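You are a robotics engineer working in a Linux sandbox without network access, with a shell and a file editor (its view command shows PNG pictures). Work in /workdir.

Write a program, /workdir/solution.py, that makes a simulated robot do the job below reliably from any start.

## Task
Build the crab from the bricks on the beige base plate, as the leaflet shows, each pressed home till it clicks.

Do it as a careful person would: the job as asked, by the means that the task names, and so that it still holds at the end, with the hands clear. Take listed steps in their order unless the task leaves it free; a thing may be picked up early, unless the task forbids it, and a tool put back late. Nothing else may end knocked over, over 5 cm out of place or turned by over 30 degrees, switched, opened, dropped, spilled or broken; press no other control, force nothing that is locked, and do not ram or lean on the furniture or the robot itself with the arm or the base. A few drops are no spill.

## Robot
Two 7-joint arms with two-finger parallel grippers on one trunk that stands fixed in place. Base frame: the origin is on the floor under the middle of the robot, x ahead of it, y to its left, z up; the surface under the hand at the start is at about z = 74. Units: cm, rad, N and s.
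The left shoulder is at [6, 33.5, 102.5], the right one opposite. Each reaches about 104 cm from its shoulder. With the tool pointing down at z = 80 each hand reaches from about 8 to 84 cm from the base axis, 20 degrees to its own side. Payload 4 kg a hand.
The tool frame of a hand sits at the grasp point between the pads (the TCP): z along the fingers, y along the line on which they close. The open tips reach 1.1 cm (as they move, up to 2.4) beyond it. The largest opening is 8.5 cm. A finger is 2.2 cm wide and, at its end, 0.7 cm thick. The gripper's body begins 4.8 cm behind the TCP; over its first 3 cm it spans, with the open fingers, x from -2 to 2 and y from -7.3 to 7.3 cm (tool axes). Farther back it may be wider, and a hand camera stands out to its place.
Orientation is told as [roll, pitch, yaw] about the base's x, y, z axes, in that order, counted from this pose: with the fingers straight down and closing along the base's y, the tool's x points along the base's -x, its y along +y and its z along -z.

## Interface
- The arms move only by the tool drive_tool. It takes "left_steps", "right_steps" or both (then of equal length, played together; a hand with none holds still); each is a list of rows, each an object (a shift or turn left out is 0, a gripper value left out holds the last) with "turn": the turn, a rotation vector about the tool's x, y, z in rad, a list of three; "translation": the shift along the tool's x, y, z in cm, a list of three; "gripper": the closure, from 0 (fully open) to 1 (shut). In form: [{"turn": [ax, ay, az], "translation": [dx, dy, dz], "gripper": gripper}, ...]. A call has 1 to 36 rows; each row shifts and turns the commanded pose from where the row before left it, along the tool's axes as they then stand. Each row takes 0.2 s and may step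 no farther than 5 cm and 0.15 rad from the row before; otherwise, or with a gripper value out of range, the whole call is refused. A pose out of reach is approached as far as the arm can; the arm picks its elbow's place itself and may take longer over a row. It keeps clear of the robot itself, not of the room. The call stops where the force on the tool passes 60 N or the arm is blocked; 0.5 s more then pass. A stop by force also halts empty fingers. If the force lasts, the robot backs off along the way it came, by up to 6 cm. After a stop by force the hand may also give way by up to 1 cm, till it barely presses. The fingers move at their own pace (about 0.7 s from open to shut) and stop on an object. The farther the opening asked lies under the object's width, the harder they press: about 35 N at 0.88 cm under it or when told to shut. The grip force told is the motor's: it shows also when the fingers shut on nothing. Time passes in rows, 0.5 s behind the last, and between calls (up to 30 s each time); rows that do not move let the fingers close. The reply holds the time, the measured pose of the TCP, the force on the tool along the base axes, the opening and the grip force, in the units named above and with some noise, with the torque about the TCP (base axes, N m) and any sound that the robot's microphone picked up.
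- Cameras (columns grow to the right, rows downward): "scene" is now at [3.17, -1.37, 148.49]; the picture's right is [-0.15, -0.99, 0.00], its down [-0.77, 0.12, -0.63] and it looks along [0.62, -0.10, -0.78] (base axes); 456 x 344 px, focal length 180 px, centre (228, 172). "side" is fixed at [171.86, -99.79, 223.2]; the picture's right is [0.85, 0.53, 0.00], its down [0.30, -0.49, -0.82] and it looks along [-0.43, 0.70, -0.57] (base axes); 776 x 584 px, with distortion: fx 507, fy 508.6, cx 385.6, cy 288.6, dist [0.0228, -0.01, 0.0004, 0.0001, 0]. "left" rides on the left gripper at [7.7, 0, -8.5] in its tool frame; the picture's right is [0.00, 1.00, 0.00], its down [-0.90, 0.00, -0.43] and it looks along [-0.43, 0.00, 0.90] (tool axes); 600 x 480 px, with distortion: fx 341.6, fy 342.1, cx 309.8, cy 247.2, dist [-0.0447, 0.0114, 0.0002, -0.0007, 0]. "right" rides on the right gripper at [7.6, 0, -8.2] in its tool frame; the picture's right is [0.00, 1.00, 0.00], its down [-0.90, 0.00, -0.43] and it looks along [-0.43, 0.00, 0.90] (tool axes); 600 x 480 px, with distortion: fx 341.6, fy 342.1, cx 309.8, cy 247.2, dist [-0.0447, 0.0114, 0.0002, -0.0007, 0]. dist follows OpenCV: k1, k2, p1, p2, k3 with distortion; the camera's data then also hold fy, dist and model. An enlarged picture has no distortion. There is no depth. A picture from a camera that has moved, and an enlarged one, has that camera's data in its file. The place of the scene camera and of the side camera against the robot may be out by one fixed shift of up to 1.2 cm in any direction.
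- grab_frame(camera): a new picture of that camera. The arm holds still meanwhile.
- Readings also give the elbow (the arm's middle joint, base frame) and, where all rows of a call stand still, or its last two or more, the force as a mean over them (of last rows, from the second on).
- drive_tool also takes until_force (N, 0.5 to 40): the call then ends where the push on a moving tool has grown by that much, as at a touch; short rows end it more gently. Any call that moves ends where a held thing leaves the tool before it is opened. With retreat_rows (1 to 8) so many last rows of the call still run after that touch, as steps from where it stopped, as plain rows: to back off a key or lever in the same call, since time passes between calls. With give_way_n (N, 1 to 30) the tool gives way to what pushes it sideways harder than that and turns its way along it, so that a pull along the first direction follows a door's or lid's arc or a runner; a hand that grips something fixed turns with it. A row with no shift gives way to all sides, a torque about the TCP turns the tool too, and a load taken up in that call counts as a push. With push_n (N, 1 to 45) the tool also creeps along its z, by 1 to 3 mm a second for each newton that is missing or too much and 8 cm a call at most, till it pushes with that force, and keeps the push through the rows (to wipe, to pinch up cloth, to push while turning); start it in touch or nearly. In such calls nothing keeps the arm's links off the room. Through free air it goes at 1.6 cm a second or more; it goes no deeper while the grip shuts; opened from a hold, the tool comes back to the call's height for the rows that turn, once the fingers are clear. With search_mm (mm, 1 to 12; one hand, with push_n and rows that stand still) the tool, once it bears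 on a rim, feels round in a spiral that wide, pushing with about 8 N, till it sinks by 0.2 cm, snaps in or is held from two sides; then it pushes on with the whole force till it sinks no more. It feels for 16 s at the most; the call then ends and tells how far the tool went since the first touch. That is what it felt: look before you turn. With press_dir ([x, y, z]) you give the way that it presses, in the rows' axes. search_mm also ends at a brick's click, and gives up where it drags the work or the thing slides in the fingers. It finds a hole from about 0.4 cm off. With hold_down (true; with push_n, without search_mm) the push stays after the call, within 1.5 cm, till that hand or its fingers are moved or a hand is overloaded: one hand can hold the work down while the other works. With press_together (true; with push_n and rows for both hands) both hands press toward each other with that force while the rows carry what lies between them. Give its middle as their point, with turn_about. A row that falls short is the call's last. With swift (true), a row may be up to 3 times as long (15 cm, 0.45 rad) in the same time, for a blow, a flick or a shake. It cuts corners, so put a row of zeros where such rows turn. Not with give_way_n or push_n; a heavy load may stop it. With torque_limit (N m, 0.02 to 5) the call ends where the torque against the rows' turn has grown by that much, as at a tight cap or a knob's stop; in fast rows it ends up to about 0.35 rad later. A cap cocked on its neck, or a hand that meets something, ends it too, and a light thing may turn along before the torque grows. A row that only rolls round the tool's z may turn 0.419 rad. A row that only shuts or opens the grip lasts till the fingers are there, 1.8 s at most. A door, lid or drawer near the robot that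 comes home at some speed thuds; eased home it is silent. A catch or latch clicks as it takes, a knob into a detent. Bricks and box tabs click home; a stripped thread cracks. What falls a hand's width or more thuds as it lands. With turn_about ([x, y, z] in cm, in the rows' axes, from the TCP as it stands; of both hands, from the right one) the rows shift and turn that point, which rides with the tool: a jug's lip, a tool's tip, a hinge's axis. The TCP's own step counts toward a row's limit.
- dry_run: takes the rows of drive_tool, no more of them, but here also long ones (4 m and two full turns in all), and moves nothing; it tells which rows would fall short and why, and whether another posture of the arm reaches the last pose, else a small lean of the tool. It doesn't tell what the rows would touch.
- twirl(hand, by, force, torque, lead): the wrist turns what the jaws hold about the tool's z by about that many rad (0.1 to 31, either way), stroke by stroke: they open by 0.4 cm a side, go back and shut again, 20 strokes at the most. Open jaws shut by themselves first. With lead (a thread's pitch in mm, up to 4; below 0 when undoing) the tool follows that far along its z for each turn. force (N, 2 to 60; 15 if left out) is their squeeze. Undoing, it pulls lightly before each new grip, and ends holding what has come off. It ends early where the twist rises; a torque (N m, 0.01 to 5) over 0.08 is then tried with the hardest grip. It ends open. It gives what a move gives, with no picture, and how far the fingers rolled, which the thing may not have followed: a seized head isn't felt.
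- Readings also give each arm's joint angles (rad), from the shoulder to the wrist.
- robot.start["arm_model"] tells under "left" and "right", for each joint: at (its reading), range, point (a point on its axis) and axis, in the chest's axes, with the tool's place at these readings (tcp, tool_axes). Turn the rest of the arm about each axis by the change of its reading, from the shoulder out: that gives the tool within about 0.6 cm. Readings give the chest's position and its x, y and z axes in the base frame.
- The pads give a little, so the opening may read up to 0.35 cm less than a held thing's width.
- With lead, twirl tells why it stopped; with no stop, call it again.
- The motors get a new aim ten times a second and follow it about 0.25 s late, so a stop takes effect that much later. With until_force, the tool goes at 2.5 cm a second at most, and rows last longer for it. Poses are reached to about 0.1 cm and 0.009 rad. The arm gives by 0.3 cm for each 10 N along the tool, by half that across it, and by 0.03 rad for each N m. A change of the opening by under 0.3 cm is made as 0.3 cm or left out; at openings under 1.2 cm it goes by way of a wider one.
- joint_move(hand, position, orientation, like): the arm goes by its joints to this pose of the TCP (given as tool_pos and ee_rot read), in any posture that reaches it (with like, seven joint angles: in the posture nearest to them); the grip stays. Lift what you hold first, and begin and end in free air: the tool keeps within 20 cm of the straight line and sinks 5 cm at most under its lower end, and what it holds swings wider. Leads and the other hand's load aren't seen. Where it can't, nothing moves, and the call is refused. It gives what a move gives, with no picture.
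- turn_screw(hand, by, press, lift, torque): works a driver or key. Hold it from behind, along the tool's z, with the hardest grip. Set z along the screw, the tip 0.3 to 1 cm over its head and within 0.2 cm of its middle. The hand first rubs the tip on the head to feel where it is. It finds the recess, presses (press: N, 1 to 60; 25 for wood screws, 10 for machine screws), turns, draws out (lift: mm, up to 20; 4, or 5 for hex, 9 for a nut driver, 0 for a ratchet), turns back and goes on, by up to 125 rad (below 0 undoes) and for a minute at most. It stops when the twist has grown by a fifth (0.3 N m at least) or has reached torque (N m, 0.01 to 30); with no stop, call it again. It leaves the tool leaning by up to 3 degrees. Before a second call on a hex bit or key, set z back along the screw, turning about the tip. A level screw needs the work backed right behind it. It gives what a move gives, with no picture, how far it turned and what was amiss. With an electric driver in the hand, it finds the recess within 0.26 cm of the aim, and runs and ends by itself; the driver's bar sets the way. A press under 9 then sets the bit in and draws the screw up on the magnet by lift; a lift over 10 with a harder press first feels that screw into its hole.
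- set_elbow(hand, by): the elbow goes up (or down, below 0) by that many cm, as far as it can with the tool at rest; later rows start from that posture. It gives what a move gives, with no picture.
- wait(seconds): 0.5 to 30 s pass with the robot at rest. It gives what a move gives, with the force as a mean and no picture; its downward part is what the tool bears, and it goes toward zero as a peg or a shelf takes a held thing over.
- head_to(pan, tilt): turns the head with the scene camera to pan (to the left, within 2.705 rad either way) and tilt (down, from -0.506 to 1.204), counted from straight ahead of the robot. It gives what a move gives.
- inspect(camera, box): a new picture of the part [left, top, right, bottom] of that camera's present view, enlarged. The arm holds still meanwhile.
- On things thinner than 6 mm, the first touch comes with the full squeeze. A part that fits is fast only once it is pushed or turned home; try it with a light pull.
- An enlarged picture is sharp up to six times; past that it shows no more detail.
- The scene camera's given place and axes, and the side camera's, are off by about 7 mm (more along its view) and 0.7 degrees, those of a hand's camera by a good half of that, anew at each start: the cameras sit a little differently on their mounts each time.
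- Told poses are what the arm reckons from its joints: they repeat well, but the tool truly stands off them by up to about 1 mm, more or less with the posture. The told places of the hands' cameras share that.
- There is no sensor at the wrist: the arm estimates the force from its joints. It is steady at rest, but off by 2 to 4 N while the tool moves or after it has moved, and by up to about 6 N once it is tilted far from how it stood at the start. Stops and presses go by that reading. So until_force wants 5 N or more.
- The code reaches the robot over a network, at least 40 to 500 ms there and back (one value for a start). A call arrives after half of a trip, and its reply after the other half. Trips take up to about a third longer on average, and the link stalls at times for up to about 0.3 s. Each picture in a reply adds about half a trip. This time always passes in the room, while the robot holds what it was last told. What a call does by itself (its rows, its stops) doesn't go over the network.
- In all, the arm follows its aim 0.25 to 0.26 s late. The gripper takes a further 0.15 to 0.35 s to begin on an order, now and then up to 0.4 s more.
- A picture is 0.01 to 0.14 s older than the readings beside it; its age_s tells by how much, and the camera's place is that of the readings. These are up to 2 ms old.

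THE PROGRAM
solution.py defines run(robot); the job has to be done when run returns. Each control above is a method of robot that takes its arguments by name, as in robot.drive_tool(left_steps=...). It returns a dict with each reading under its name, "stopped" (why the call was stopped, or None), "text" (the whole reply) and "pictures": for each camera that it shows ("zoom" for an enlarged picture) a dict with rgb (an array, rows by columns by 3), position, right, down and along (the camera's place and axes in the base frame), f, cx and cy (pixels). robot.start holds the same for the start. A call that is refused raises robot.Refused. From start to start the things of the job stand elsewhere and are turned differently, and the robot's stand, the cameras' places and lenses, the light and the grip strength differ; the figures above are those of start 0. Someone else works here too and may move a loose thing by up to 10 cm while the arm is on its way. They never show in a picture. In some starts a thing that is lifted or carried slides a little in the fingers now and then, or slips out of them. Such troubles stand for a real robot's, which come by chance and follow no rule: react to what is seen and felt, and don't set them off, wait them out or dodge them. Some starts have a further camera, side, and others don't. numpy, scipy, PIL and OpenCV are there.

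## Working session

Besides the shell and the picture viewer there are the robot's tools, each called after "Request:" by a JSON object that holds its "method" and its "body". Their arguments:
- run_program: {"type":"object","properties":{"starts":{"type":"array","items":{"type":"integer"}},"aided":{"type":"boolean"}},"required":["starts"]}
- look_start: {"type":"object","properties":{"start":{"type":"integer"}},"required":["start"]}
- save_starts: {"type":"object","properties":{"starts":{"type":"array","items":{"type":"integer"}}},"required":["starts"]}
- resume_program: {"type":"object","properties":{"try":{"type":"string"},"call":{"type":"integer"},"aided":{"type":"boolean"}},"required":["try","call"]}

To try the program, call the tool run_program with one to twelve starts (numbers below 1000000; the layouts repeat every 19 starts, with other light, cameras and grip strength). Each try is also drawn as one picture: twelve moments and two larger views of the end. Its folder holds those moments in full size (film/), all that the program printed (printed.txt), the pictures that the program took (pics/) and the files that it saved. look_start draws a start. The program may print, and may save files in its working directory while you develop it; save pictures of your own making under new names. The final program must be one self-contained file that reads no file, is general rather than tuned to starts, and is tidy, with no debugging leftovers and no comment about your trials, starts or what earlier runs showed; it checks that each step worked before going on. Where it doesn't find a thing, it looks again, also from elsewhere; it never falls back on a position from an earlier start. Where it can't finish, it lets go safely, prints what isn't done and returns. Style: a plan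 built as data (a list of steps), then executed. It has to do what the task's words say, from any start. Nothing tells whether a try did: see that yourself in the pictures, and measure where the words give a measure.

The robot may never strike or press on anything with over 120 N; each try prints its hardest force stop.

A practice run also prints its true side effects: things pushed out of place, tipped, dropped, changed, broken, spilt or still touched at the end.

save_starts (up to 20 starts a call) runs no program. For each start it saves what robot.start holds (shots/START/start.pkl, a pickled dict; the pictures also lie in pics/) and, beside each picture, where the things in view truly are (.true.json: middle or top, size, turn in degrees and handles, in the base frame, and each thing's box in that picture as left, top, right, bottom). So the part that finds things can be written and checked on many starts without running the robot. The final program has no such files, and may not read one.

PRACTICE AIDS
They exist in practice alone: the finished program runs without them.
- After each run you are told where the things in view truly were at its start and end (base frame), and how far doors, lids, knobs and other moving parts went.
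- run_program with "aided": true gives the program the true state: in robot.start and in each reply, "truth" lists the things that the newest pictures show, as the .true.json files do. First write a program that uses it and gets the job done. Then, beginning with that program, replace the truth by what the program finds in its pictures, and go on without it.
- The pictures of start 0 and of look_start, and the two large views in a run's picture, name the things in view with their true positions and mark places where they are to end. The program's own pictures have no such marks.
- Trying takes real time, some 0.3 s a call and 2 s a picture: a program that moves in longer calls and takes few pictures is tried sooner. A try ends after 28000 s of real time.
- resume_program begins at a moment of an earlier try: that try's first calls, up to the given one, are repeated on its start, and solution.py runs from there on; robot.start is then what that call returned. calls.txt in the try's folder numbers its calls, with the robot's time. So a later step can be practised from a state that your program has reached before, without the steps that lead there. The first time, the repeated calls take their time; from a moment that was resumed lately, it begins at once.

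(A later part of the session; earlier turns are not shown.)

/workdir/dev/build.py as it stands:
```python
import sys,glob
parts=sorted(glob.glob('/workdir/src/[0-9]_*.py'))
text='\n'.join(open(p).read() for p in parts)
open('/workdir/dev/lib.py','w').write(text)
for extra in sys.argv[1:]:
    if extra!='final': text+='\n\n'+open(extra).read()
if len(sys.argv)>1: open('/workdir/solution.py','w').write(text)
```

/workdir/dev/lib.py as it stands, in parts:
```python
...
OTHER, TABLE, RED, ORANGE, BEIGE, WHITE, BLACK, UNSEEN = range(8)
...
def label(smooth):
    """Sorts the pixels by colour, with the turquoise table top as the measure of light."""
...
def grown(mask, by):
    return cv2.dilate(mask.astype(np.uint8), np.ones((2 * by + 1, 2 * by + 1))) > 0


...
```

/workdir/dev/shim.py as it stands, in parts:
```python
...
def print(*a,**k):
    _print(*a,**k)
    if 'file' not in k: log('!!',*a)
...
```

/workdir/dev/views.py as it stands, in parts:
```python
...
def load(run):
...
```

```bash
cd /workdir; for s in 60 202 226 212 204 64; do echo == $s; grep "^left\|^right\|!! try\|calibration" runs/032_start$s/log.txt | cut -c1-110; done
```

```text
== 60
right [-0.375, 0.511, -0.918, 1.477, 0.407, 1.356, 2.569] [24.5, -41.08, 139.4]
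left [-0.035, 0.497, -0.614, 1.328, 0.283, 1.401, 2.576] [25.8, 34.28, 139.6]
  calibration [-0.0685 -0.3134  0.0761 -0.     -0.002  -0.0005] table 74.04510717510819
  calibration [-6.160e-02 -3.181e-01  8.210e-02 -1.000e-04 -2.300e-03 -7.000e-04] table 74.04510717510819
  calibration [ 3.560e-01  1.395e-01 -4.452e-01  3.900e-03  0.000e+00  1.000e-04] table 74.01596464834176
  calibration [ 3.544e-01  1.379e-01 -4.463e-01  3.800e-03  1.000e-04  1.000e-04] table 74.01596464834176
right [-0.567, 0.532, -0.747, 1.665, 0.394, 1.101, 2.374] [23.29, -44.89, 139.0]
left [0.223, 0.766, -0.335, 1.009, 0.283, 1.093, 2.597] [34.4, 27.11, 132.9]
== 202
right [-0.286, 0.511, -0.908, 1.395, 0.4, 1.426, 2.525] [25.1, -39.41, 139.39]
left [-0.38, 0.513, -0.93, 1.48, 0.419, 1.356, 2.562] [24.49, 41.2, 139.4]
  calibration [-0.0371  0.1386 -0.3503 -0.0017 -0.002  -0.0009] table 74.04510717510819
  calibration [-0.0313  0.1397 -0.3684 -0.0018 -0.0023 -0.001 ] table 74.04510717510819
  calibration [ 0.0078  0.0803 -0.1896  0.0015 -0.0025 -0.0018] table 74.02510717510819
  calibration [ 0.0087  0.0805 -0.1898  0.0016 -0.0025 -0.0018] table 74.02510717510819
right [-0.545, 0.517, -0.71, 1.672, 0.372, 1.091, 2.396] [23.12, -44.2, 139.28]
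left [0.138, 0.803, -0.555, 0.998, 0.466, 1.133, 2.498] [35.81, 29.5, 132.01]
== 226
right [-0.38, 0.513, -0.927, 1.477, 0.412, 1.358, 2.569] [24.5, -41.18, 139.4]
left [0.229, 0.335, -0.391, 1.398, 0.127, 1.433, 2.524] [19.41, 30.51, 142.32]
  calibration [ 0.49   -0.0652 -0.1677  0.0074  0.0052  0.0016] table 74.08507874069991
  calibration [ 0.4832 -0.0527 -0.1697  0.008   0.0055  0.0017] table 74.08507874069991
  calibration [-0.1516  0.3169  0.1506 -0.0016 -0.0043 -0.0016] table 74.06526466054639
  calibration [-0.1488  0.3152  0.1502 -0.0017 -0.0044 -0.0017] table 74.06526466054639
right [-0.524, 0.508, -0.677, 1.67, 0.353, 1.086, 2.41] [22.99, -43.61, 139.5]
left [0.291, 0.763, -0.183, 0.983, 0.148, 1.112, 2.672] [33.89, 25.19, 132.99]
== 212
right [-0.564, 0.689, -1.089, 1.421, 0.611, 1.391, 2.606] [27.8, -47.81, 135.3]
left [0.112, 0.606, -0.541, 1.337, 0.311, 1.283, 2.48] [29.59, 31.0, 137.3]
  calibration [-2.242e-01 -7.540e-02 -3.924e-01 -3.400e-03  3.000e-04  2.000e-04] table 74.03521872684527
  calibration [-2.292e-01 -7.360e-02 -4.085e-01 -3.500e-03  4.000e-04  3.000e-04] table 74.03521872684527
  calibration [-0.2586  0.4897 -0.7294  0.0026 -0.001  -0.0018] table 74.07570870535987
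  calibration [-0.2484  0.4315 -0.7591 -0.     -0.0014 -0.0018] table 74.07570870535987
right [-0.686, 0.614, -0.97, 1.663, 0.543, 1.157, 2.251] [23.89, -48.69, 137.19]
left [0.239, 0.768, -0.295, 0.997, 0.239, 1.105, 2.618] [34.38, 26.7, 132.9]
== 204
right [-0.572, 0.546, -1.271, 1.414, 0.52, 1.553, 2.478] [23.4, -45.39, 138.8]
left [-0.169, 0.456, -0.684, 1.417, 0.288, 1.368, 2.62] [23.79, 36.71, 140.39]
  calibration [-0.2752 -0.1232 -0.2787 -0.0053 -0.0056 -0.0019] table 74.06570870535987
  calibration [-0.2524 -0.1357 -0.2864 -0.0059 -0.0065 -0.0021] table 74.06570870535987
  calibration [ 0.6845  0.1686 -0.3033 -0.003  -0.0008 -0.0008] table 74.13517716810048
  calibration [ 0.6828  0.1641 -0.3051 -0.0032 -0.0008 -0.0007] table 74.13517716810048
right [-0.738, 0.675, -1.1, 1.658, 0.634, 1.213, 2.161] [24.52, -51.1, 135.7]
left [0.201, 0.78, -0.393, 0.993, 0.323, 1.115, 2.571] [35.0, 27.68, 132.6]
== 64
right [-0.436, 0.569, -1.086, 1.518, 0.51, 1.361, 2.45] [25.78, -43.2, 138.2]
left [-0.094, 0.538, -0.7, 1.407, 0.346, 1.323, 2.522] [26.99, 35.6, 138.81]
  calibration [ 0.3752 -0.1393 -0.1024 -0.0026  0.0027  0.0008] table 74.0252646605464
  calibration [ 0.3722 -0.1388 -0.1042 -0.0026  0.0029  0.0008] table 74.0252646605464
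  calibration [ 1.472e-01 -2.440e-02 -8.071e-01  3.500e-03 -1.300e-03 -7.000e-04] table 74.06526466054639
  calibration [ 0.1625 -0.0318 -0.8185  0.003  -0.0018 -0.001 ] table 74.06526466054639
right [-0.651, 0.583, -0.902, 1.669, 0.497, 1.136, 2.285] [23.58, -47.42, 137.89]
left [0.169, 0.794, -0.476, 0.991, 0.4, 1.129, 2.536] [35.48, 28.6, 132.19]
```

```bash
cd /workdir; cat > dev/t34.py <<'P'
import sys,glob,pickle; sys.path.insert(0,'/workdir/dev')
from lib import *
rows=[]
for d in sorted(glob.glob('shots/*'),key=lambda s:int(s.split('/')[1])):
    s=pickle.load(open(d+'/start.pkl','rb'))
    for n in('left','right'):
        p=s['pictures'][n]; im=p['rgb'].astype(np.float32); g=im.mean(axis=2)
        sm=cv2.GaussianBlur(im,(0,0),0.8); lab=label(sm); tb=~grown(lab!=TABLE,4)
        if tb.sum()<3000: continue
        noise=(g-cv2.GaussianBlur(g,(0,0),2))[tb].std()
        gr=lambda x:np.hypot(cv2.Sobel(x,cv2.CV_32F,1,0),cv2.Sobel(x,cv2.CV_32F,0,1))
        edge=grown(lab==RED,2)&grown(lab==TABLE,2)
        G=im[...,1]; a,b=gr(G)[edge],gr(cv2.GaussianBlur(G,(0,0),2))[edge]
        sharp=np.percentile(a,80)/np.percentile(b,80) if edge.sum()>50 else np.nan
        rel=np.array(p['position'])-s[n+'_tool_pos']
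        t=np.median(im[tb],axis=0)
        rows.append((d[6:]+n[0],p['f'],p['cx'],p['cy'],rel[0],rel[1],rel[2],noise,sharp,t[1],t[0]/t[2],p['rgb'].shape[1]))
for i,k in enumerate('f cx cy relx rely relz noise sharp bright warm width'.split(),1):
    o=sorted((r for r in rows if r[i]==r[i]),key=lambda r:r[i]); print(k,'low',[(r[0],round(float(r[i]),2)) for r in o[:4]],'med %.2f'%o[len(o)//2][i],'high',[(r[0],round(float(r[i]),2)) for r in o[-4:]])
P
python dev/t34.py; grep -h "not where it was seen" runs/02[1248]*/log.txt | sort | uniq -c; grep -c "not where it was seen" runs/02[128]*/log.txt
```

```text
f low [('0l', 341.6), ('0r', 341.6), ('1l', 341.6), ('1r', 341.6)] med 341.60 high [('236l', 341.6), ('236r', 341.6), ('237l', 341.6), ('237r', 341.6)]
cx low [('0l', 309.8), ('0r', 309.8), ('1l', 309.8), ('1r', 309.8)] med 309.80 high [('236l', 309.8), ('236r', 309.8), ('237l', 309.8), ('237r', 309.8)]
cy low [('0l', 247.2), ('0r', 247.2), ('1l', 247.2), ('1r', 247.2)] med 247.20 high [('236l', 247.2), ('236r', 247.2), ('237l', 247.2), ('237r', 247.2)]
relx low [('235r', -7.87), ('12l', -7.82), ('235l', -7.8), ('211l', -7.79)] med -7.67 high [('3l', -7.55), ('233l', -7.55), ('8l', -7.54), ('0r', -7.52)]
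rely low [('206l', -0.13), ('18l', -0.13), ('5l', -0.12), ('11l', -0.12)] med 0.01 high [('221l', 0.14), ('232l', 0.14), ('13l', 0.15), ('236l', 0.15)]
relz low [('0r', 8.23), ('219l', 8.36), ('235r', 8.36), ('237l', 8.37)] med 8.43 high [('18r', 8.49), ('202r', 8.49), ('7r', 8.5), ('16r', 8.5)]
noise low [('235r', 0.82), ('226r', 0.84), ('216l', 0.93), ('234r', 0.93)] med 1.42 high [('1r', 2.35), ('208l', 2.39), ('203r', 2.45), ('8l', 2.72)]
sharp low [('228l', 1.49), ('232l', 1.53), ('211r', 1.54), ('3l', 1.55)] med 1.79 high [('1r', 2.03), ('228r', 2.04), ('213l', 2.05), ('204r', 2.07)]
bright low [('233l', 148.0), ('14l', 150.0), ('9l', 151.0), ('2l', 154.0)] med 183.00 high [('8l', 227.0), ('204r', 232.0), ('212r', 234.0), ('202l', 238.0)]
warm low [('14r', 0.52), ('220r', 0.56), ('214l', 0.58), ('235l', 0.58)] med 0.68 high [('209l', 0.77), ('222l', 0.78), ('224l', 0.78), ('213r', 0.79)]
width low [('0l', 600.0), ('0r', 600.0), ('1l', 600.0), ('1r', 600.0)] med 600.00 high [('236l', 600.0), ('236r', 600.0), ('237l', 600.0), ('237r', 600.0)]
      2 !! trying again, as the base plate is not where it was seen
      2 !! trying again, as the orange 2x2 sloped brick is not where it was seen
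      3 !! trying again, as the red 2x3 sloped brick is not where it was seen
      2 !! trying again, as the white 2x4 brick is not where it was seen
runs/021_start0/log.txt:0
runs/021_start3/log.txt:1
runs/021_start4/log.txt:0
runs/021_start5/log.txt:1
runs/021_start6/log.txt:0
runs/021_start7/log.txt:0
runs/022_start0/log.txt:0
runs/022_start10/log.txt:0
runs/022_start8/log.txt:0
runs/022_start9/log.txt:2
runs/028_start16/log.txt:1
runs/028_start17/log.txt:0
runs/028_start18/log.txt:0
runs/028_start57/log.txt:1
runs/028_start60/log.txt:0
runs/028_start64/log.txt:1
```

```bash
cd /workdir; python dev/build.py dev/shim.py
```

```text
(no output)
```

Request:
{"method": "run_program", "body": {"starts": [16,211,212,213,220,221]}}

```text
start 16: the program ran to its end; ended at 1215 s after 614 calls; force stops 0; side effects: none; picture: runs/033_start16/film.png
truly, at the start (base frame, cm): beige base plate middle [70.8, -9.9, 74.5], turned -67.0 degrees; white two-by-four brick middle [71.6, 28.7, 75.2], turned 87.0 degrees; white two-by-four brick middle [71.1, 10.0, 75.2], turned -97.0 degrees; red two-by-three sloped brick middle [53.7, -44.5, 75.2], turned -67.0 degrees; red two-by-three sloped brick middle [78.5, 19.8, 75.2], turned -61.0 degrees; red two-by-three sloped brick middle [78.1, -33.1, 75.2], turned 122.0 degrees; red two-by-three sloped brick middle [61.2, -45.8, 75.2], turned -65.0 degrees; orange two-by-four brick middle [77.3, 9.2, 75.2], turned -69.0 degrees; orange two-by-four brick middle [54.1, 0.0, 75.2], turned 99.0 degrees; orange two-by-two sloped brick middle [58.9, -31.6, 75.2], turned 105.0 degrees; orange two-by-two sloped brick middle [71.0, 18.6, 75.2], turned -80.0 degrees; red two-by-six brick middle [72.3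, -33.9, 75.2], turned -89.0 degrees; red two-by-six brick middle [64.4, -29.3, 75.2], turned -92.0 degrees; red two-by-six brick middle [65.4, 16.5, 75.2], turned -86.0 degrees; red two-by-four brick middle [87.4, 24.8, 75.2], turned 122.0 degrees; red two-by-four sloped brick middle [65.5, 26.4, 75.2], turned 5.0 degrees
truly, at the end (base frame, cm): beige base plate middle [64.4, -11.6, 74.5], turned -69.0 degrees; white two-by-four brick middle [70.4, -9.3, 75.8], turned 111.0 degrees; white two-by-four brick middle [64.4, -11.6, 75.8], turned -68.0 degrees; red two-by-three sloped brick middle [68.3, -4.1, 75.8], turned 111.0 degrees; red two-by-three sloped brick middle [66.5, -16.9, 75.8], turned -68.0 degrees; red two-by-three sloped brick middle [72.4, -14.5, 75.8], turned -69.0 degrees; red two-by-three sloped brick middle [62.4, -6.4, 75.8], turned 111.0 degrees; orange two-by-four brick middle [61.7, -17.9, 75.8], turned -159.0 degrees; orange two-by-four brick middle [58.2, -8.9, 75.8], turned 21.0 degrees; orange two-by-two sloped brick middle [60.2, -18.5, 77.7], turned -159.0 degrees; orange two-by-two sloped brick middle [56.7, -9.5, 77.7], turned -159.0 degrees; red two-by-six brick middle [66.2, -7.5, 77.7], turned 21.0 degrees; red two-by-six brick middle [67.4, -10.5, 77.7], turned -159.0 degrees; red two-by-six brick middle [68.6, -13.4, 77.7], turned -159.0 degrees; red two-by-four brick middle [68.9, -9.9, 79.7], turned 21.0 degrees; red two-by-four sloped brick middle [70.0, -12.9, 79.7], turned -69.0 degrees
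trying again, as the fingers met something beside the white 2x4 brick
trying again, as the fingers met something beside the orange 2x2 sloped brick
trying again, as the right hand did not get where it was sent
trying again, as the black round brick did not go home

start 211: the program ran to its end; ended at 1038 s after 563 calls; force stops 1, the hardest at 60 N; side effects: none; picture: runs/033_start211/film.png
truly, at the start (base frame, cm): beige base plate middle [75.0, -11.2, 74.5], turned -116.0 degrees; white two-by-four brick middle [70.9, 29.6, 75.2], turned 103.0 degrees; white two-by-four brick middle [71.0, 7.5, 75.2], turned -76.0 degrees; red two-by-three sloped brick middle [53.7, -48.9, 75.2], turned -64.0 degrees; red two-by-three sloped brick middle [78.1, 21.8, 75.2], turned -104.0 degrees; red two-by-three sloped brick middle [79.7, -28.8, 75.2], turned 85.0 degrees; red two-by-three sloped brick middle [61.1, -44.4, 75.2], turned -91.0 degrees; orange two-by-four brick middle [81.9, 9.4, 75.2], turned -76.0 degrees; orange two-by-four brick middle [55.2, 5.1, 75.2], turned 70.0 degrees; orange two-by-two sloped brick middle [59.7, -36.2, 75.2], turned 47.0 degrees; orange two-by-two sloped brick middle [71.4, 16.0, 75.2], turned -68.0 degrees; red two-by-six brick middle [72.0, -31.9, 75.2], turned -85.0 degrees; red two-by-six brick middle [66.2, -33.0, 75.2], turned -94.0 degrees; red two-by-six brick middle [64.7, 9.4, 75.2], turned -82.0 degrees; red two-by-four brick middle [91.0, 17.8, 75.2], turned 86.0 degrees; red two-by-four sloped brick middle [64.7, 25.1, 75.2], turned 6.0 degrees
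truly, at the end (base frame, cm): beige base plate middle [58.8, -11.9, 74.5], turned -117.0 degrees; white two-by-four brick middle [64.5, -14.8, 75.8], turned 63.0 degrees; white two-by-four brick middle [58.8, -11.9, 75.8], turned -117.0 degrees; red two-by-three sloped brick middle [61.3, -6.9, 75.8], turned 63.0 degrees; red two-by-three sloped brick middle [56.2, -16.9, 75.8], turned -117.0 degrees; red two-by-three sloped brick middle [62.0, -19.8, 75.8], turned -117.0 degrees; red two-by-three sloped brick middle [67.0, -9.8, 75.8], turned 63.0 degrees; orange two-by-four brick middle [52.3, -14.1, 75.8], turned -27.0 degrees; orange two-by-four brick middle [56.6, -5.5, 75.8], turned -27.0 degrees; orange two-by-two sloped brick middle [55.2, -4.8, 77.7], turned 153.0 degrees; orange two-by-two sloped brick middle [50.9, -13.3, 77.7], turned 153.0 degrees; red two-by-six brick middle [63.1, -10.5, 77.7], turned -27.0 degrees; red two-by-six brick middle [61.6, -13.4, 77.7], turned -27.0 degrees; red two-by-six brick middle [60.2, -16.2, 77.7], turned -27.0 degrees; red two-by-four brick middle [63.0, -14.1, 79.6], turned -27.0 degrees; red two-by-four sloped brick middle [61.6, -16.9, 79.6], turned -117.0 degrees

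start 212: the program ran to its end; ended at 1004 s after 551 calls; force stops 0; side effects: none; picture: runs/033_start212/film.png
truly, at the start (base frame, cm): beige base plate middle [71.3, -13.4, 74.5], turned -112.0 degrees; white two-by-four brick middle [71.1, 28.9, 75.2], turned 81.0 degrees; white two-by-four brick middle [71.8, 8.1, 75.2], turned -80.0 degrees; red two-by-three sloped brick middle [66.5, -51.6, 75.2], turned -74.0 degrees; red two-by-three sloped brick middle [87.8, 14.3, 75.2], turned -89.0 degrees; red two-by-three sloped brick middle [81.4, -34.0, 75.2], turned 69.0 degrees; red two-by-three sloped brick middle [60.3, -46.2, 75.2], turned -105.0 degrees; orange two-by-four brick middle [81.0, 4.1, 75.2], turned -70.0 degrees; orange two-by-four brick middle [55.8, 4.0, 75.2], turned 76.0 degrees; orange two-by-two sloped brick middle [53.6, -30.8, 75.2], turned 98.0 degrees; orange two-by-two sloped brick middle [72.8, 21.0, 75.2], turned -106.0 degrees; red two-by-six brick middle [71.5, -32.3, 75.2], turned -87.0 degrees; red two-by-six brick middle [65.8, -31.6, 75.2], turned -89.0 degrees; red two-by-six brick middle [64.7, 9.6, 75.2], turned -94.0 degrees; red two-by-four brick middle [89.0, 25.3, 75.2], turned 128.0 degrees; red two-by-four sloped brick middle [62.9, 29.7, 75.2], turned -2.0 degrees
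truly, at the end (base frame, cm): beige base plate middle [60.5, -13.1, 74.5], turned -113.0 degrees; white two-by-four brick middle [66.4, -15.6, 75.8], turned 67.0 degrees; white two-by-four brick middle [60.5, -13.1, 75.8], turned -113.0 degrees; red two-by-three sloped brick middle [62.7, -8.0, 75.8], turned 67.0 degrees; red two-by-three sloped brick middle [58.3, -18.3, 75.8], turned -113.0 degrees; red two-by-three sloped brick middle [64.2, -20.8, 75.8], turned -113.0 degrees; red two-by-three sloped brick middle [68.6, -10.5, 75.8], turned 67.0 degrees; orange two-by-four brick middle [54.2, -15.6, 75.8], turned -23.0 degrees; orange two-by-four brick middle [58.0, -6.8, 75.8], turned -23.0 degrees; orange two-by-two sloped brick middle [56.5, -6.2, 77.7], turned 157.0 degrees; orange two-by-two sloped brick middle [52.7, -15.0, 77.7], turned 157.0 degrees; red two-by-six brick middle [64.7, -11.4, 77.7], turned -23.0 degrees; red two-by-six brick middle [63.4, -14.4, 77.7], turned -23.0 degrees; red two-by-six brick middle [62.2, -17.3, 77.7], turned 157.0 degrees; red two-by-four brick middle [64.9, -15.0, 79.7], turned 157.0 degrees; red two-by-four sloped brick middle [63.6, -18.0, 79.6], turned -113.0 degrees

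start 213: the program ran to its end; ended at 1132 s after 597 calls; force stops 0; side effects: none; picture: runs/033_start213/film.png
truly, at the start (base frame, cm): beige base plate middle [68.2, -11.6, 74.5], turned -117.0 degrees; white two-by-four brick middle [72.6, 25.7, 75.2], turned 81.0 degrees; white two-by-four brick middle [65.2, 7.1, 75.2], turned -103.0 degrees; red two-by-three sloped brick middle [61.2, -50.8, 75.2], turned -86.0 degrees; red two-by-three sloped brick middle [85.8, 9.6, 75.2], turned -115.0 degrees; red two-by-three sloped brick middle [78.0, -29.9, 75.2], turned 100.0 degrees; red two-by-three sloped brick middle [64.7, -43.0, 75.2], turned -93.0 degrees; orange two-by-four brick middle [78.6, 8.2, 75.2], turned -68.0 degrees; orange two-by-four brick middle [52.8, 1.7, 75.2], turned 94.0 degrees; orange two-by-two sloped brick middle [56.2, -29.8, 75.2], turned 104.0 degrees; orange two-by-two sloped brick middle [76.3, 17.2, 75.2], turned -70.0 degrees; red two-by-six brick middle [72.2, -32.7, 75.2], turned -92.0 degrees; red two-by-six brick middle [64.4, -33.5, 75.2], turned -80.0 degrees; red two-by-six brick middle [64.7, 17.0, 75.2], turned -90.0 degrees; red two-by-four brick middle [91.5, 24.0, 75.2], turned 93.0 degrees; red two-by-four sloped brick middle [64.7, 29.3, 75.2], turned -26.0 degrees
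truly, at the end (base frame, cm): beige base plate middle [61.4, -11.9, 74.5], turned -117.0 degrees; white two-by-four brick middle [67.1, -14.8, 75.8], turned 63.0 degrees; white two-by-four brick middle [61.4, -11.9, 75.8], turned -117.0 degrees; red two-by-three sloped brick middle [63.9, -6.9, 75.8], turned 63.0 degrees; red two-by-three sloped brick middle [58.9, -16.9, 75.8], turned -117.0 degrees; red two-by-three sloped brick middle [64.6, -19.8, 75.8], turned -117.0 degrees; red two-by-three sloped brick middle [69.6, -9.8, 75.8], turned 63.0 degrees; orange two-by-four brick middle [54.9, -14.0, 75.8], turned -27.0 degrees; orange two-by-four brick middle [59.3, -5.4, 75.8], turned 153.0 degrees; orange two-by-two sloped brick middle [57.8, -4.7, 77.7], turned 153.0 degrees; orange two-by-two sloped brick middle [53.5, -13.3, 77.7], turned 153.0 degrees; red two-by-six brick middle [65.7, -10.5, 77.7], turned -27.0 degrees; red two-by-six brick middle [64.2, -13.3, 77.7], turned -27.0 degrees; red two-by-six brick middle [62.8, -16.2, 77.7], turned -27.0 degrees; red two-by-four brick middle [65.7, -14.1, 79.7], turned 153.0 degrees; red two-by-four sloped brick middle [64.2, -16.9, 79.7], turned -117.0 degrees

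start 220: the program ran to its end; ended at 1305 s after 647 calls; force stops 0; side effects: none; picture: runs/033_start220/film.png
truly, at the start (base frame, cm): beige base plate middle [73.7, -9.5, 74.5], turned -93.0 degrees; white two-by-four brick middle [71.2, 28.6, 75.2], turned 95.0 degrees; white two-by-four brick middle [71.9, 12.0, 75.2], turned -105.0 degrees; red two-by-three sloped brick middle [58.7, -50.9, 75.2], turned -114.0 degrees; red two-by-three sloped brick middle [79.0, 14.8, 75.2], turned -78.0 degrees; red two-by-three sloped brick middle [79.6, -28.0, 75.2], turned 111.0 degrees; red two-by-three sloped brick middle [64.8, -46.2, 75.2], turned -93.0 degrees; orange two-by-four brick middle [82.4, 6.6, 75.2], turned -54.0 degrees; orange two-by-four brick middle [52.7, -1.3, 75.2], turned 106.0 degrees; orange two-by-two sloped brick middle [59.2, -27.8, 75.2], turned 97.0 degrees; orange two-by-two sloped brick middle [73.1, 20.7, 75.2], turned -77.0 degrees; red two-by-six brick middle [71.3, -28.7, 75.2], turned -103.0 degrees; red two-by-six brick middle [65.0, -33.3, 75.2], turned -90.0 degrees; red two-by-six brick middle [64.7, 11.2, 75.2], turned -98.0 degrees; red two-by-four brick middle [85.5, 19.9, 75.2], turned 75.0 degrees; red two-by-four sloped brick middle [65.0, 24.3, 75.2], turned 15.0 degrees
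truly, at the end (base frame, cm): beige base plate middle [63.2, -12.3, 74.5], turned -123.0 degrees; white two-by-four brick middle [63.2, -12.3, 75.8], turned 57.0 degrees; white two-by-four brick middle [68.6, -15.7, 75.8], turned -123.0 degrees; red two-by-three sloped brick middle [66.2, -7.6, 75.8], turned 57.0 degrees; red two-by-three sloped brick middle [60.2, -17.0, 75.8], turned -123.0 degrees; red two-by-three sloped brick middle [65.6, -20.4, 75.8], turned -123.0 degrees; red two-by-three sloped brick middle [71.6, -11.0, 75.8], turned 57.0 degrees; orange two-by-four brick middle [56.6, -13.7, 75.8], turned -33.0 degrees; orange two-by-four brick middle [61.7, -5.6, 75.8], turned 147.0 degrees; orange two-by-two sloped brick middle [60.4, -4.8, 77.7], turned 147.0 degrees; orange two-by-two sloped brick middle [55.2, -12.9, 77.7], turned 147.0 degrees; red two-by-six brick middle [65.9, -14.0, 77.7], turned -33.0 degrees; red two-by-six brick middle [67.6, -11.3, 77.7], turned -33.0 degrees; red two-by-six brick middle [64.2, -16.7, 77.7], turned -33.0 degrees; red two-by-four brick middle [67.2, -14.9, 79.6], turned 147.0 degrees; red two-by-four sloped brick middle [65.5, -17.6, 79.7], turned -123.0 degrees

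start 221: the program ran to its end; ended at 1177 s after 563 calls; force stops 0; side effects: none; picture: runs/033_start221/film.png
truly, at the start (base frame, cm): beige base plate middle [69.8, -8.3, 74.5], turned -105.0 degrees; white two-by-four brick middle [71.2, 25.7, 75.2], turned 83.0 degrees; white two-by-four brick middle [71.8, 10.2, 75.2], turned -92.0 degrees; red two-by-three sloped brick middle [54.8, -51.1, 75.2], turned -123.0 degrees; red two-by-three sloped brick middle [79.3, 19.7, 75.2], turned -97.0 degrees; red two-by-three sloped brick middle [78.9, -29.5, 75.2], turned 87.0 degrees; red two-by-three sloped brick middle [63.7, -48.4, 75.2], turned -105.0 degrees; orange two-by-four brick middle [81.3, 9.3, 75.2], turned -66.0 degrees; orange two-by-four brick middle [56.4, 8.8, 75.2], turned 95.0 degrees; orange two-by-two sloped brick middle [57.6, -24.3, 75.2], turned 98.0 degrees; orange two-by-two sloped brick middle [70.6, 16.8, 75.2], turned -86.0 degrees; red two-by-six brick middle [70.9, -33.8, 75.2], turned -96.0 degrees; red two-by-six brick middle [64.5, -34.1, 75.2], turned -86.0 degrees; red two-by-six brick middle [65.0, 16.5, 75.2], turned -99.0 degrees; red two-by-four brick middle [82.6, 28.6, 75.2], turned 76.0 degrees; red two-by-four sloped brick middle [63.0, 30.8, 75.2], turned 4.0 degrees
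truly, at the end (base frame, cm): beige base plate middle [61.5, -7.2, 74.5], turned -103.0 degrees; white two-by-four brick middle [67.7, -8.6, 75.8], turned 77.0 degrees; white two-by-four brick middle [61.5, -7.2, 75.8], turned -103.0 degrees; red two-by-three sloped brick middle [62.7, -1.7, 75.8], turned 77.0 degrees; red two-by-three sloped brick middle [60.2, -12.7, 75.8], turned -103.0 degrees; red two-by-three sloped brick middle [66.5, -14.1, 75.8], turned -103.0 degrees; red two-by-three sloped brick middle [69.0, -3.2, 75.8], turned 77.0 degrees; orange two-by-four brick middle [55.7, -10.8, 75.8], turned -13.0 degrees; orange two-by-four brick middle [57.9, -1.5, 75.8], turned 167.0 degrees; orange two-by-two sloped brick middle [56.3, -1.1, 77.7], turned 167.0 degrees; orange two-by-two sloped brick middle [54.2, -10.5, 77.7], turned 167.0 degrees; red two-by-six brick middle [65.3, -4.8, 77.7], turned -13.0 degrees; red two-by-six brick middle [64.6, -7.9, 77.7], turned -13.0 degrees; red two-by-six brick middle [63.9, -11.0, 77.7], turned -13.0 degrees; red two-by-four brick middle [66.1, -8.3, 79.7], turned -13.0 degrees; red two-by-four sloped brick middle [65.4, -11.4, 79.7], turned -103.0 degrees
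```

```bash
cd /workdir; dev/R runs/033_start*; cat dev/sheet.py; ls runs/033_start16/film | head -20; ls runs/033_start16 | head
```

```text
runs/033_start16 t 1215 grip 29.2 Fmax 28 ['end #614 1483s real, cpu 124']
  clicks 11111111111111111121 presses 00000000000110000000 rings 11311112111121311111
   1 #95 the fingers met something beside the white 2x4
   9 #291 the fingers met something beside the orange 2x2 sloped; #294 the right hand did not get where it was sent
   18 #551 the black round did not go home
runs/033_start211 t 1038 grip 22.1 Fmax 44 ['end #563 1210s real, cpu 110']
  clicks 11111111111111111111 presses 00000000000110100000 rings 11111111111111111111
runs/033_start212 t 1004 grip 41.7 Fmax 29 ['end #551 1177s real, cpu 105']
  clicks 11111111111111111111 presses 00000000000110000000 rings 21111111111111111111
runs/033_start213 t 1132 grip 24.6 Fmax 42 ['end #597 1335s real, cpu 106']
  clicks 11111111111111111111 presses 00000000000110400000 rings 11111111111111111110
runs/033_start220 t 1305 grip 25.7 Fmax 43 ['end #647 1524s real, cpu 109']
  clicks 11111111111111011111 presses 00000000000110600000 rings 11111211121111111111
runs/033_start221 t 1177 grip 21.9 Fmax 27 ['end #563 1333s real, cpu 107']
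  clicks 11111111111111111111 presses 00000000000110000000 rings 11111121111111111111
import sys,pickle,numpy as np,cv2
def sheet(ims,cols,out,scale=1.0):
    H=max(i.shape[0] for i in ims);W=max(i.shape[1] for i in ims)
    rows=(len(ims)+cols-1)//cols
    o=np.zeros((rows*H,cols*W,3),np.uint8)
    for k,i in enumerate(ims):
        o[k//cols*H:k//cols*H+i.shape[0],k%cols*W:k%cols*W+i.shape[1]]=i
    if scale!=1: o=cv2.resize(o,None,fx=scale,fy=scale,interpolation=cv2.INTER_AREA)
    cv2.imwrite(out,o[...,::-1])
if __name__=='__main__':
    P=pickle.load(open(sys.argv[1],'rb'))
    idx=[int(a) for a in sys.argv[3:]] or range(len(P))
    sheet([P[i]['pic']['rgb'] for i in idx],int(sys.argv[2]),'/workdir/dev/a.png')
00_0s.png
01_47s.png
02_96s.png
03_142s.png
04_204s.png
05_292s.png
06_404s.png
07_559s.png
08_770s.png
09_906s.png
10_1061s.png
11_1215s.png
calls.txt
film
film.png
log.txt
pics
printed.txt
solution.py
state_116.pkl
state_138.pkl
state_156.pkl
```

```bash
cd /workdir; grep -n "built 1[45]" runs/033_start220/log.txt runs/033_start213/log.txt runs/033_start211/log.txt; a=$(grep "built 14" runs/033_start220/log.txt | awk '{print $3}'); b=$(grep "built 15" runs/033_start220/log.txt | awk '{print $3}'); dev/S $((a+6)) $b runs/033_start220 | grep -v "fit beige" | cut -c1-140
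```

```text
runs/033_start220/log.txt:772:== state 417 built 14
runs/033_start220/log.txt:933:== state 527 built 15
runs/033_start213/log.txt:750:== state 404 built 14
runs/033_start213/log.txt:867:== state 480 built 15
runs/033_start211/log.txt:751:== state 405 built 14
runs/033_start211/log.txt:808:== state 436 built 15
.423 905 r 14 [68.71 -12.15 84.56] [-.001 -.007 -2.141] F [-1.0 -.9 2.3] w 6.36 25.5
 fit red 2x4 sloped (68.80 -12.13 82.07 y57.4 t.2) d [-.047 -.115 -.008 .003 -.001 .002] o.60 e75
 fit red 2x4 sloped (68.82 -12.10 82.07 y57.4 t2.5) d [-.026 -.08 -.01 .043 -.026 .002] o.67 e78
 fit red 2x4 sloped (68.73 -11.96 82.14 y57.4 t3.9) d [.008 -.019 .061 .063 -.04 .001] o.65 e46
 fit red 2x4 sloped (68.82 -12.09 82.07 y57.4 t2.5) d [-.141 -.004 -.009 .044 -.026 .002] o.67 e79
.425 908 r 6 [68.75 -11.86 82.01] [-.001 -.007 -2.141] F [.0 .3 3.8] w 6.36 25.5
> touch_down step10[14] #425 1016s
 fit red 2x4 sloped (68.87 -11.83 79.55 y57.4 t.2) d [0. -0. -.001 0. 0. 0. ] o.61 e78
 fit red 2x4 sloped (68.89 -11.78 79.56 y57.4 t2.4) d [.023 .042 .009 .039 -.024 .001] o.67 e80
.427 910 r 5 [68.71 -12.04 81.36] [-.001 -.007 -2.141] F [-.3 -.2 5.1] w 6.36 25.5 touch
< touch_down (68.69 -12.03 81.02 y57.2 t.3)
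> find_studs step10[14] (68.69 -12.03 81.02 y57.2 t.3) #427 1020s
.428 916 r 24 [68.75 -12.15 81.27] [.0 -.005 -2.141] F [.8 -2.2 6.8] w 6.36 26.1
 fit red 2x4 sloped (68.86 -12.09 78.80 y57.4 t.2) d [-.003 -.003 .005 0. 0. 0. ] o.61 e79
 fit red 2x4 sloped (68.88 -12.06 78.81 y57.5 t1.7) d [.014 .031 .019 .028 -.016 .002] o.64 e77
< find_studs True
.430 918 r 4 [68.75 -12.13 81.26] [.002 -.005 -2.141] F [1.2 -.9 14.4] w 6.36 25.8
.431 920 r 4 [68.75 -12.13 81.23] [.0 -.004 -2.141] F [1.8 .1 21.2] w 6.36 25.2
.432 921 r 4 [68.73 -12.14 80.88] [.006 -.007 -2.141] F [5.5 1.3 24.2] w 6.36 25.8
.433 923 r 4 [68.76 -12.16 80.67] [-.007 -.006 -2.142] F [4.8 .7 29.9] w 6.36 25.3
.434 925 r 2 [68.84 -12.09 80.77] [-.002 -.007 -2.141] F [1.6 -.2 3.4] w 6.36 25.9
> stand_back step10[14] #434 1050s
.435 927 r 3 [68.81 -12.09 83.23] [.0 -.007 -2.141] F [-.6 -.6 3.6] w 7.25 .1
.436 929 r 4 [68.8 -12.12 85.73] [.0 -.007 -2.141] F [1.3 .0 2.8] w 7.25 .1
 fit red 2x4 sloped (68.97 -12.10 78.52 y57.5 t.8) d [-.049 -.077 -.02 -.01 .011 .001] o.62 e83
< stand_back [-.092 0. -.02 .004 .014 .001]
> press step10[14] [-.4 0. 2.34] #437 1055s
.438 932 r 3 [68.83 -12.25 84.49] [.0 .002 -2.133] F [.9 -.1 1.9] w .0 19.6
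.439 934 r 6 [68.79 -12.39 83.2] [.0 .002 -2.141] F [-.9 -1.4 4.8] w .0 20.4 touch
.440 936 r 4 [68.76 -12.4 83.18] [.002 .002 -2.141] F [-.3 -1.7 12.2] w .0 20.2
.441 937 r 4 [68.76 -12.41 83.17] [.002 .003 -2.141] F [2.0 -1.1 20.1] w .0 19.1
.442 939 r 4 [68.72 -12.42 83.15] [.011 .004 -2.141] F [4.9 .4 26.4] w .0 15.7
.443 940 r 4 [68.73 -12.43 83.14] [.003 .004 -2.14] F [3.0 .0 33.6] w .0 15.9
.444 942 r 4 [68.74 -12.42 83.13] [.002 .002 -2.14] F [1.9 1.3 41.9] w .0 16.3
.445 944 r 4 [68.79 -12.45 83.18] [.0 .0 -2.14] F [-2.7 1.1 5.2] w .0 20.1 the arm was blocked; the com stops so far: 1
.446 945 r 4 [68.79 -12.45 83.17] [.002 .0 -2.14] F [-.2 1.4 12.7] w .0 20.1 stops so far: 1
.447 947 r 4 [68.78 -12.45 83.15] [.005 .002 -2.142] F [.8 2.1 20.5] w .0 20.3 stops so far: 1
.448 949 r 4 [68.77 -12.45 83.14] [.003 .004 -2.142] F [.4 .9 28.0] w .0 20.2 stops so far: 1
.449 950 r 2 [68.8 -12.45 83.18] [-.004 -.003 -2.143] F [-3.7 .4 6.4] w .0 19.9 stops so far: 1
> stand_back step10[14] #449 1086s
.450 951 r 2 [68.83 -12.36 85.56] [-.004 .0 -2.143] F [.9 .7 3.5] w .0 20.3 stops so far: 1
.451 952 r 4 [68.84 -12.36 88.13] [-.002 .002 -2.143] F [.0 -.2 3.7] w 6.0 .0 stops so far: 1
 fit red 2x4 sloped (68.99 -12.08 78.56 y57.5 t.3) d [-.043 -.052 -.017 -.003 .007 .001] o.62 e84
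< stand_back [-.067 .008 -.017 .004 .006 .001]
> press step10[14] [-.4 1.58 2.34] #452 1090s
.453 956 r 3 [67.6 -11.47 84.6] [-.004 .002 -2.143] F [1.1 .9 2.2] w .0 19.4 stops so far: 1
.454 958 r 6 [67.41 -11.59 83.17] [.005 .0 -2.134] F [-.7 -1.9 1.9] w .0 19.4 touch stops so far: 1
.455 960 r 4 [67.41 -11.58 83.16] [.005 .0 -2.134] F [.9 -1.2 10.6] w .0 19.2 stops so far: 1
.456 962 r 4 [67.41 -11.58 83.15] [.005 .0 -2.134] F [1.7 .1 19.2] w .0 19.7 stops so far: 1
.457 963 r 4 [67.39 -11.57 83.13] [.014 .002 -2.135] F [4.2 1.6 25.8] w .0 16.0 stops so far: 1
.458 965 r 4 [67.39 -11.58 83.13] [.012 .003 -2.133] F [3.9 1.3 33.2] w .0 16.6 stops so far: 1
.459 966 r 4 [67.4 -11.58 83.12] [.007 .0 -2.133] F [4.9 .9 40.5] w .0 15.8 stops so far: 1
.460 968 r 4 [67.45 -11.62 83.19] [.005 .0 -2.133] F [-2.2 -1.0 6.5] w .0 19.4 the arm was blocked; the com stops so far: 2
.461 970 r 4 [67.45 -11.62 83.18] [.004 .0 -2.135] F [-.2 -.8 14.0] w .0 19.9 stops so far: 2
.462 972 r 4 [67.44 -11.62 83.16] [.007 .003 -2.135] F [3.3 .5 22.3] w .0 19.4 stops so far: 2
.463 973 r 4 [67.42 -11.61 83.15] [.016 .002 -2.134] F [4.5 1.2 30.0] w .0 19.4 stops so far: 2
.464 974 r 2 [67.45 -11.62 83.19] [.004 .0 -2.134] F [1.3 -1.1 6.6] w .0 19.2 stops so far: 2
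> stand_back step10[14] #464 1119s
.465 976 r 2 [67.48 -11.55 85.6] [.004 .0 -2.134] F [-1.1 .8 3.0] w .0 19.2 stops so far: 2
.466 977 r 4 [67.43 -11.59 88.11] [.004 .002 -2.134] F [-.2 -.5 3.0] w 6.0 .0 stops so far: 2
 fit red 2x4 sloped (68.98 -12.06 78.58 y57.5 t.6) d [-.043 -.065 .001 -.009 .007 .001] o.53 e74
< stand_back [-.078 .002 .001 .001 .012 .001]
> press step10[14] [-.4 -1.58 2.34] #467 1123s
.468 980 r 4 [70.11 -13.19 84.42] [.004 .0 -2.134] F [-.4 1.0 2.7] w .0 20.5 stops so far: 2
.469 982 r 6 [70.16 -13.16 83.17] [.004 .0 -2.134] F [-.1 -1.2 3.4] w .0 21.1 touch stops so far: 2
.470 984 r 4 [70.17 -13.17 83.17] [.0 .002 -2.14] F [2.6 -.7 10.7] w .0 21.2 stops so far: 2
.471 986 r 4 [70.16 -13.16 83.15] [.007 .0 -2.14] F [3.4 -.4 19.4] w .0 20.9 stops so far: 2
.472 987 r 4 [70.16 -13.17 83.14] [.003 .004 -2.14] F [4.8 .4 26.9] w .0 21.0 stops so far: 2
.473 989 r 4 [70.16 -13.15 83.13] [.005 -.003 -2.14] F [5.8 .8 33.3] w .0 16.4 stops so far: 2
.474 990 r 4 [70.16 -13.16 83.12] [.005 -.002 -2.14] F [3.9 1.5 41.0] w .0 16.5 stops so far: 2
.475 993 r 4 [70.23 -13.19 83.2] [.005 .003 -2.14] F [-1.5 .0 6.7] w .0 21.0 the arm was blocked; the com stops so far: 3
.476 994 r 4 [70.23 -13.19 83.19] [.003 .003 -2.14] F [.2 1.1 13.8] w .0 21.6 stops so far: 3
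.477 996 r 4 [70.23 -13.19 83.17] [.005 .002 -2.14] F [2.0 1.2 21.1] w .0 20.8 stops so far: 3
.478 997 r 4 [70.22 -13.18 83.16] [.009 .002 -2.14] F [3.1 1.0 28.1] w .0 20.9 stops so far: 3
.479 998 r 2 [70.18 -13.21 83.18] [.002 -.002 -2.133] F [1.2 -.6 5.3] w .0 20.8 stops so far: 3
> stand_back step10[14] #479 1154s
.480 1000 r 2 [70.15 -13.13 85.64] [.0 -.002 -2.131] F [.4 1.8 1.9] w .0 21.0 stops so far: 3
.481 1001 r 4 [70.21 -13.16 88.11] [.002 .0 -2.133] F [.7 .9 3.9] w 6.0 .1 stops so far: 3
 fit red 2x4 sloped (68.95 -12.09 78.55 y57.4 t.6) d [-.05 -.052 .016 -.002 .011 -0. ] o.60 e83
< stand_back [-.071 .014 .016 .008 .008 -0. ]
> press step10[14] [-.4 0. 2.34] #482 1158s
.483 1004 r 4 [68.75 -12.34 84.46] [.0 .0 -2.14] F [.6 2.1 1.5] w .0 21.2 stops so far: 3
.484 1007 r 6 [68.81 -12.42 83.19] [.0 -.002 -2.14] F [-.1 .5 1.2] w .0 20.6 touch stops so far: 3
.485 1008 r 4 [68.81 -12.41 83.18] [.002 .0 -2.141] F [1.5 .4 9.7] w .0 20.9 stops so far: 3
.486 1010 r 4 [68.8 -12.42 83.17] [.0 .002 -2.14] F [2.0 2.1 17.0] w .0 20.7 stops so far: 3
.487 1011 r 4 [68.78 -12.41 83.15] [.007 .0 -2.14] F [3.3 1.9 24.1] w .0 20.6 stops so far: 3
.488 1013 r 4 [68.79 -12.42 83.15] [.002 .001 -2.138] F [4.4 2.9 30.8] w .0 21.4 stops so far: 3
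.489 1014 r 4 [68.79 -12.42 83.14] [.002 .003 -2.138] F [5.0 2.6 38.4] w .0 20.9 stops so far: 3
.490 1016 r 4 [68.82 -12.45 83.19] [.0 -.007 -2.138] F [-1.1 .6 4.4] w .0 20.8 the arm was blocked; the com stops so far: 4
.491 1018 r 4 [68.82 -12.45 83.18] [.0 -.007 -2.138] F [2.1 -.3 11.8] w .0 21.5 stops so far: 4
.492 1020 r 4 [68.81 -12.45 83.16] [.004 -.003 -2.138] F [1.8 1.2 20.6] w .0 21.1 stops so far: 4
.493 1021 r 4 [68.81 -12.46 83.15] [.002 .004 -2.138] F [2.1 .9 27.2] w .0 21.4 stops so far: 4
.494 1022 r 2 [68.84 -12.44 83.19] [-.001 -.003 -2.14] F [-1.6 -.1 4.6] w .0 20.7 stops so far: 4
> stand_back step10[14] #494 1186s
.495 1024 r 2 [68.82 -12.35 85.65] [-.001 -.003 -2.14] F [.8 1.3 3.5] w .0 20.8 stops so far: 4
.496 1025 r 4 [68.83 -12.38 88.08] [-.001 -.002 -2.138] F [1.0 1.8 5.6] w 6.0 .1 stops so far: 4
 fit red 2x4 sloped (68.96 -12.08 78.57 y57.4 t.9) d [-.055 -.077 .009 -.013 .012 -.002] o.59 e83
< stand_back [-.094 .005 .009 .003 .017 -.002]
> press step10[14] [-.4 1.58 2.34] #497 1189s
.498 1029 r 4 [67.52 -11.44 84.43] [-.001 -.002 -2.138] F [-2.0 1.2 3.8] w .0 20.6 stops so far: 4
.499 1031 r 6 [67.44 -11.52 83.2] [-.001 -.002 -2.138] F [-1.1 -1.0 4.4] w .0 20.4 touch stops so far: 4
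.500 1032 r 4 [67.44 -11.51 83.18] [.002 .002 -2.14] F [.6 .4 11.4] w .0 21.3 stops so far: 4
.501 1034 r 4 [67.45 -11.51 83.17] [.0 .0 -2.138] F [1.7 .8 19.3] w .0 21.3 stops so far: 4
.502 1036 r 4 [67.44 -11.5 83.15] [.005 -.004 -2.138] F [2.5 1.4 26.9] w .0 21.0 stops so far: 4
.503 1037 r 4 [67.47 -11.53 83.13] [-.002 -.002 -2.138] F [3.0 1.7 35.2] w .0 20.8 stops so far: 4
.504 1039 r 4 [67.46 -11.53 83.13] [.0 .0 -2.138] F [2.2 2.0 42.7] w .0 16.0 stops so far: 4
.505 1041 r 4 [67.52 -11.54 83.18] [.009 -.003 -2.138] F [-.8 .4 5.9] w .0 21.0 the arm was blocked; the com stops so far: 5
.506 1042 r 4 [67.54 -11.52 83.19] [.007 -.003 -2.138] F [-.2 -.2 14.2] w .0 20.8 stops so far: 5
.507 1044 r 4 [67.54 -11.54 83.17] [.002 .0 -2.138] F [2.3 .6 21.8] w .0 21.4 stops so far: 5
.508 1046 r 4 [67.54 -11.53 83.16] [.002 .002 -2.138] F [2.9 .6 29.8] w .0 21.6 stops so far: 5
.509 1047 r 2 [67.46 -11.56 83.19] [-.003 -.009 -2.14] F [-.3 -1.5 6.8] w .0 21.2 stops so far: 5
> stand_back step10[14] #509 1215s
.510 1048 r 2 [67.51 -11.51 85.58] [-.005 -.007 -2.138] F [.9 .6 2.4] w .0 20.8 stops so far: 5
.511 1050 r 4 [67.46 -11.41 88.12] [-.004 -.003 -2.138] F [.2 -1.5 2.5] w 6.0 .1 stops so far: 5
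 fit red 2x4 sloped (68.95 -12.13 78.53 y57.7 t.3) d [-.038 -.072 -.031 -.006 .001 .003] o.63 e83
< stand_back [-.081 -.007 -.031 -.002 .005 .003]
> press step10[14] [-.4 -1.58 2.34] #512 1219s
.513 1053 r 4 [70.11 -13.23 84.43] [-.006 -.005 -2.14] F [1.0 .5 2.4] w .0 20.9 stops so far: 5
.514 1055 r 6 [70.13 -13.25 83.18] [.005 .004 -2.138] F [1.8 1.0 4.9] w .0 20.1 touch stops so far: 5
.515 1057 r 4 [70.09 -13.26 83.17] [.009 .007 -2.138] F [2.6 1.2 10.9] w .0 20.8 stops so far: 5
.516 1059 r 4 [70.09 -13.26 83.16] [.009 .005 -2.138] F [2.9 1.4 18.7] w .0 21.0 stops so far: 5
.517 1060 r 4 [70.09 -13.25 83.14] [.011 .002 -2.138] F [3.6 2.3 26.7] w .0 20.4 stops so far: 5
.518 1062 r 4 [70.1 -13.26 83.14] [.003 .005 -2.138] F [3.1 .6 33.0] w .0 20.6 stops so far: 5
.519 1063 r 4 [70.09 -13.26 83.13] [.005 .004 -2.14] F [2.2 1.3 40.2] w .0 16.1 stops so far: 5
.520 1065 r 4 [70.13 -13.28 83.18] [.009 .0 -2.138] F [-1.4 1.7 6.7] w .0 20.4 the arm was blocked; the com stops so far: 6
.521 1067 r 4 [70.12 -13.28 83.17] [.012 .003 -2.138] F [1.4 1.4 12.8] w .0 20.6 stops so far: 6
.522 1068 r 4 [70.13 -13.28 83.15] [.007 .003 -2.14] F [2.6 1.7 20.1] w .0 20.2 stops so far: 6
.523 1070 r 4 [70.13 -13.27 83.14] [.009 .0 -2.14] F [2.8 1.4 28.2] w .0 20.4 stops so far: 6
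.524 1071 r 2 [70.13 -13.3 83.18] [.004 .005 -2.14] F [-1.2 1.2 6.0] w .0 21.0 stops so far: 6
> stand_back step10[14] #524 1246s
.525 1072 r 2 [70.19 -13.27 85.59] [.002 .005 -2.14] F [-1.9 -1.3 1.3] w .0 20.5 stops so far: 6
.526 1074 r 4 [70.18 -13.27 88.05] [.002 .007 -2.14] F [-.3 -2.1 3.9] w 6.0 .0 stops so far: 6
 fit red 2x4 sloped (68.92 -12.09 78.58 y57.3 t.6) d [-.044 -.043 .016 -.002 .013 -.003] o.63 e91
< stand_back [-.06 .014 .017 .01 .009 -.003]
== state 527 built 15
> take step10[15] #527 1249s
> pick left red 2x4 sloped(64.98 24.27 74.00 y15.7 t.0) grip(64.73 24.21 76.43 y15.7 t.0)w6.36 #527 1249s
```

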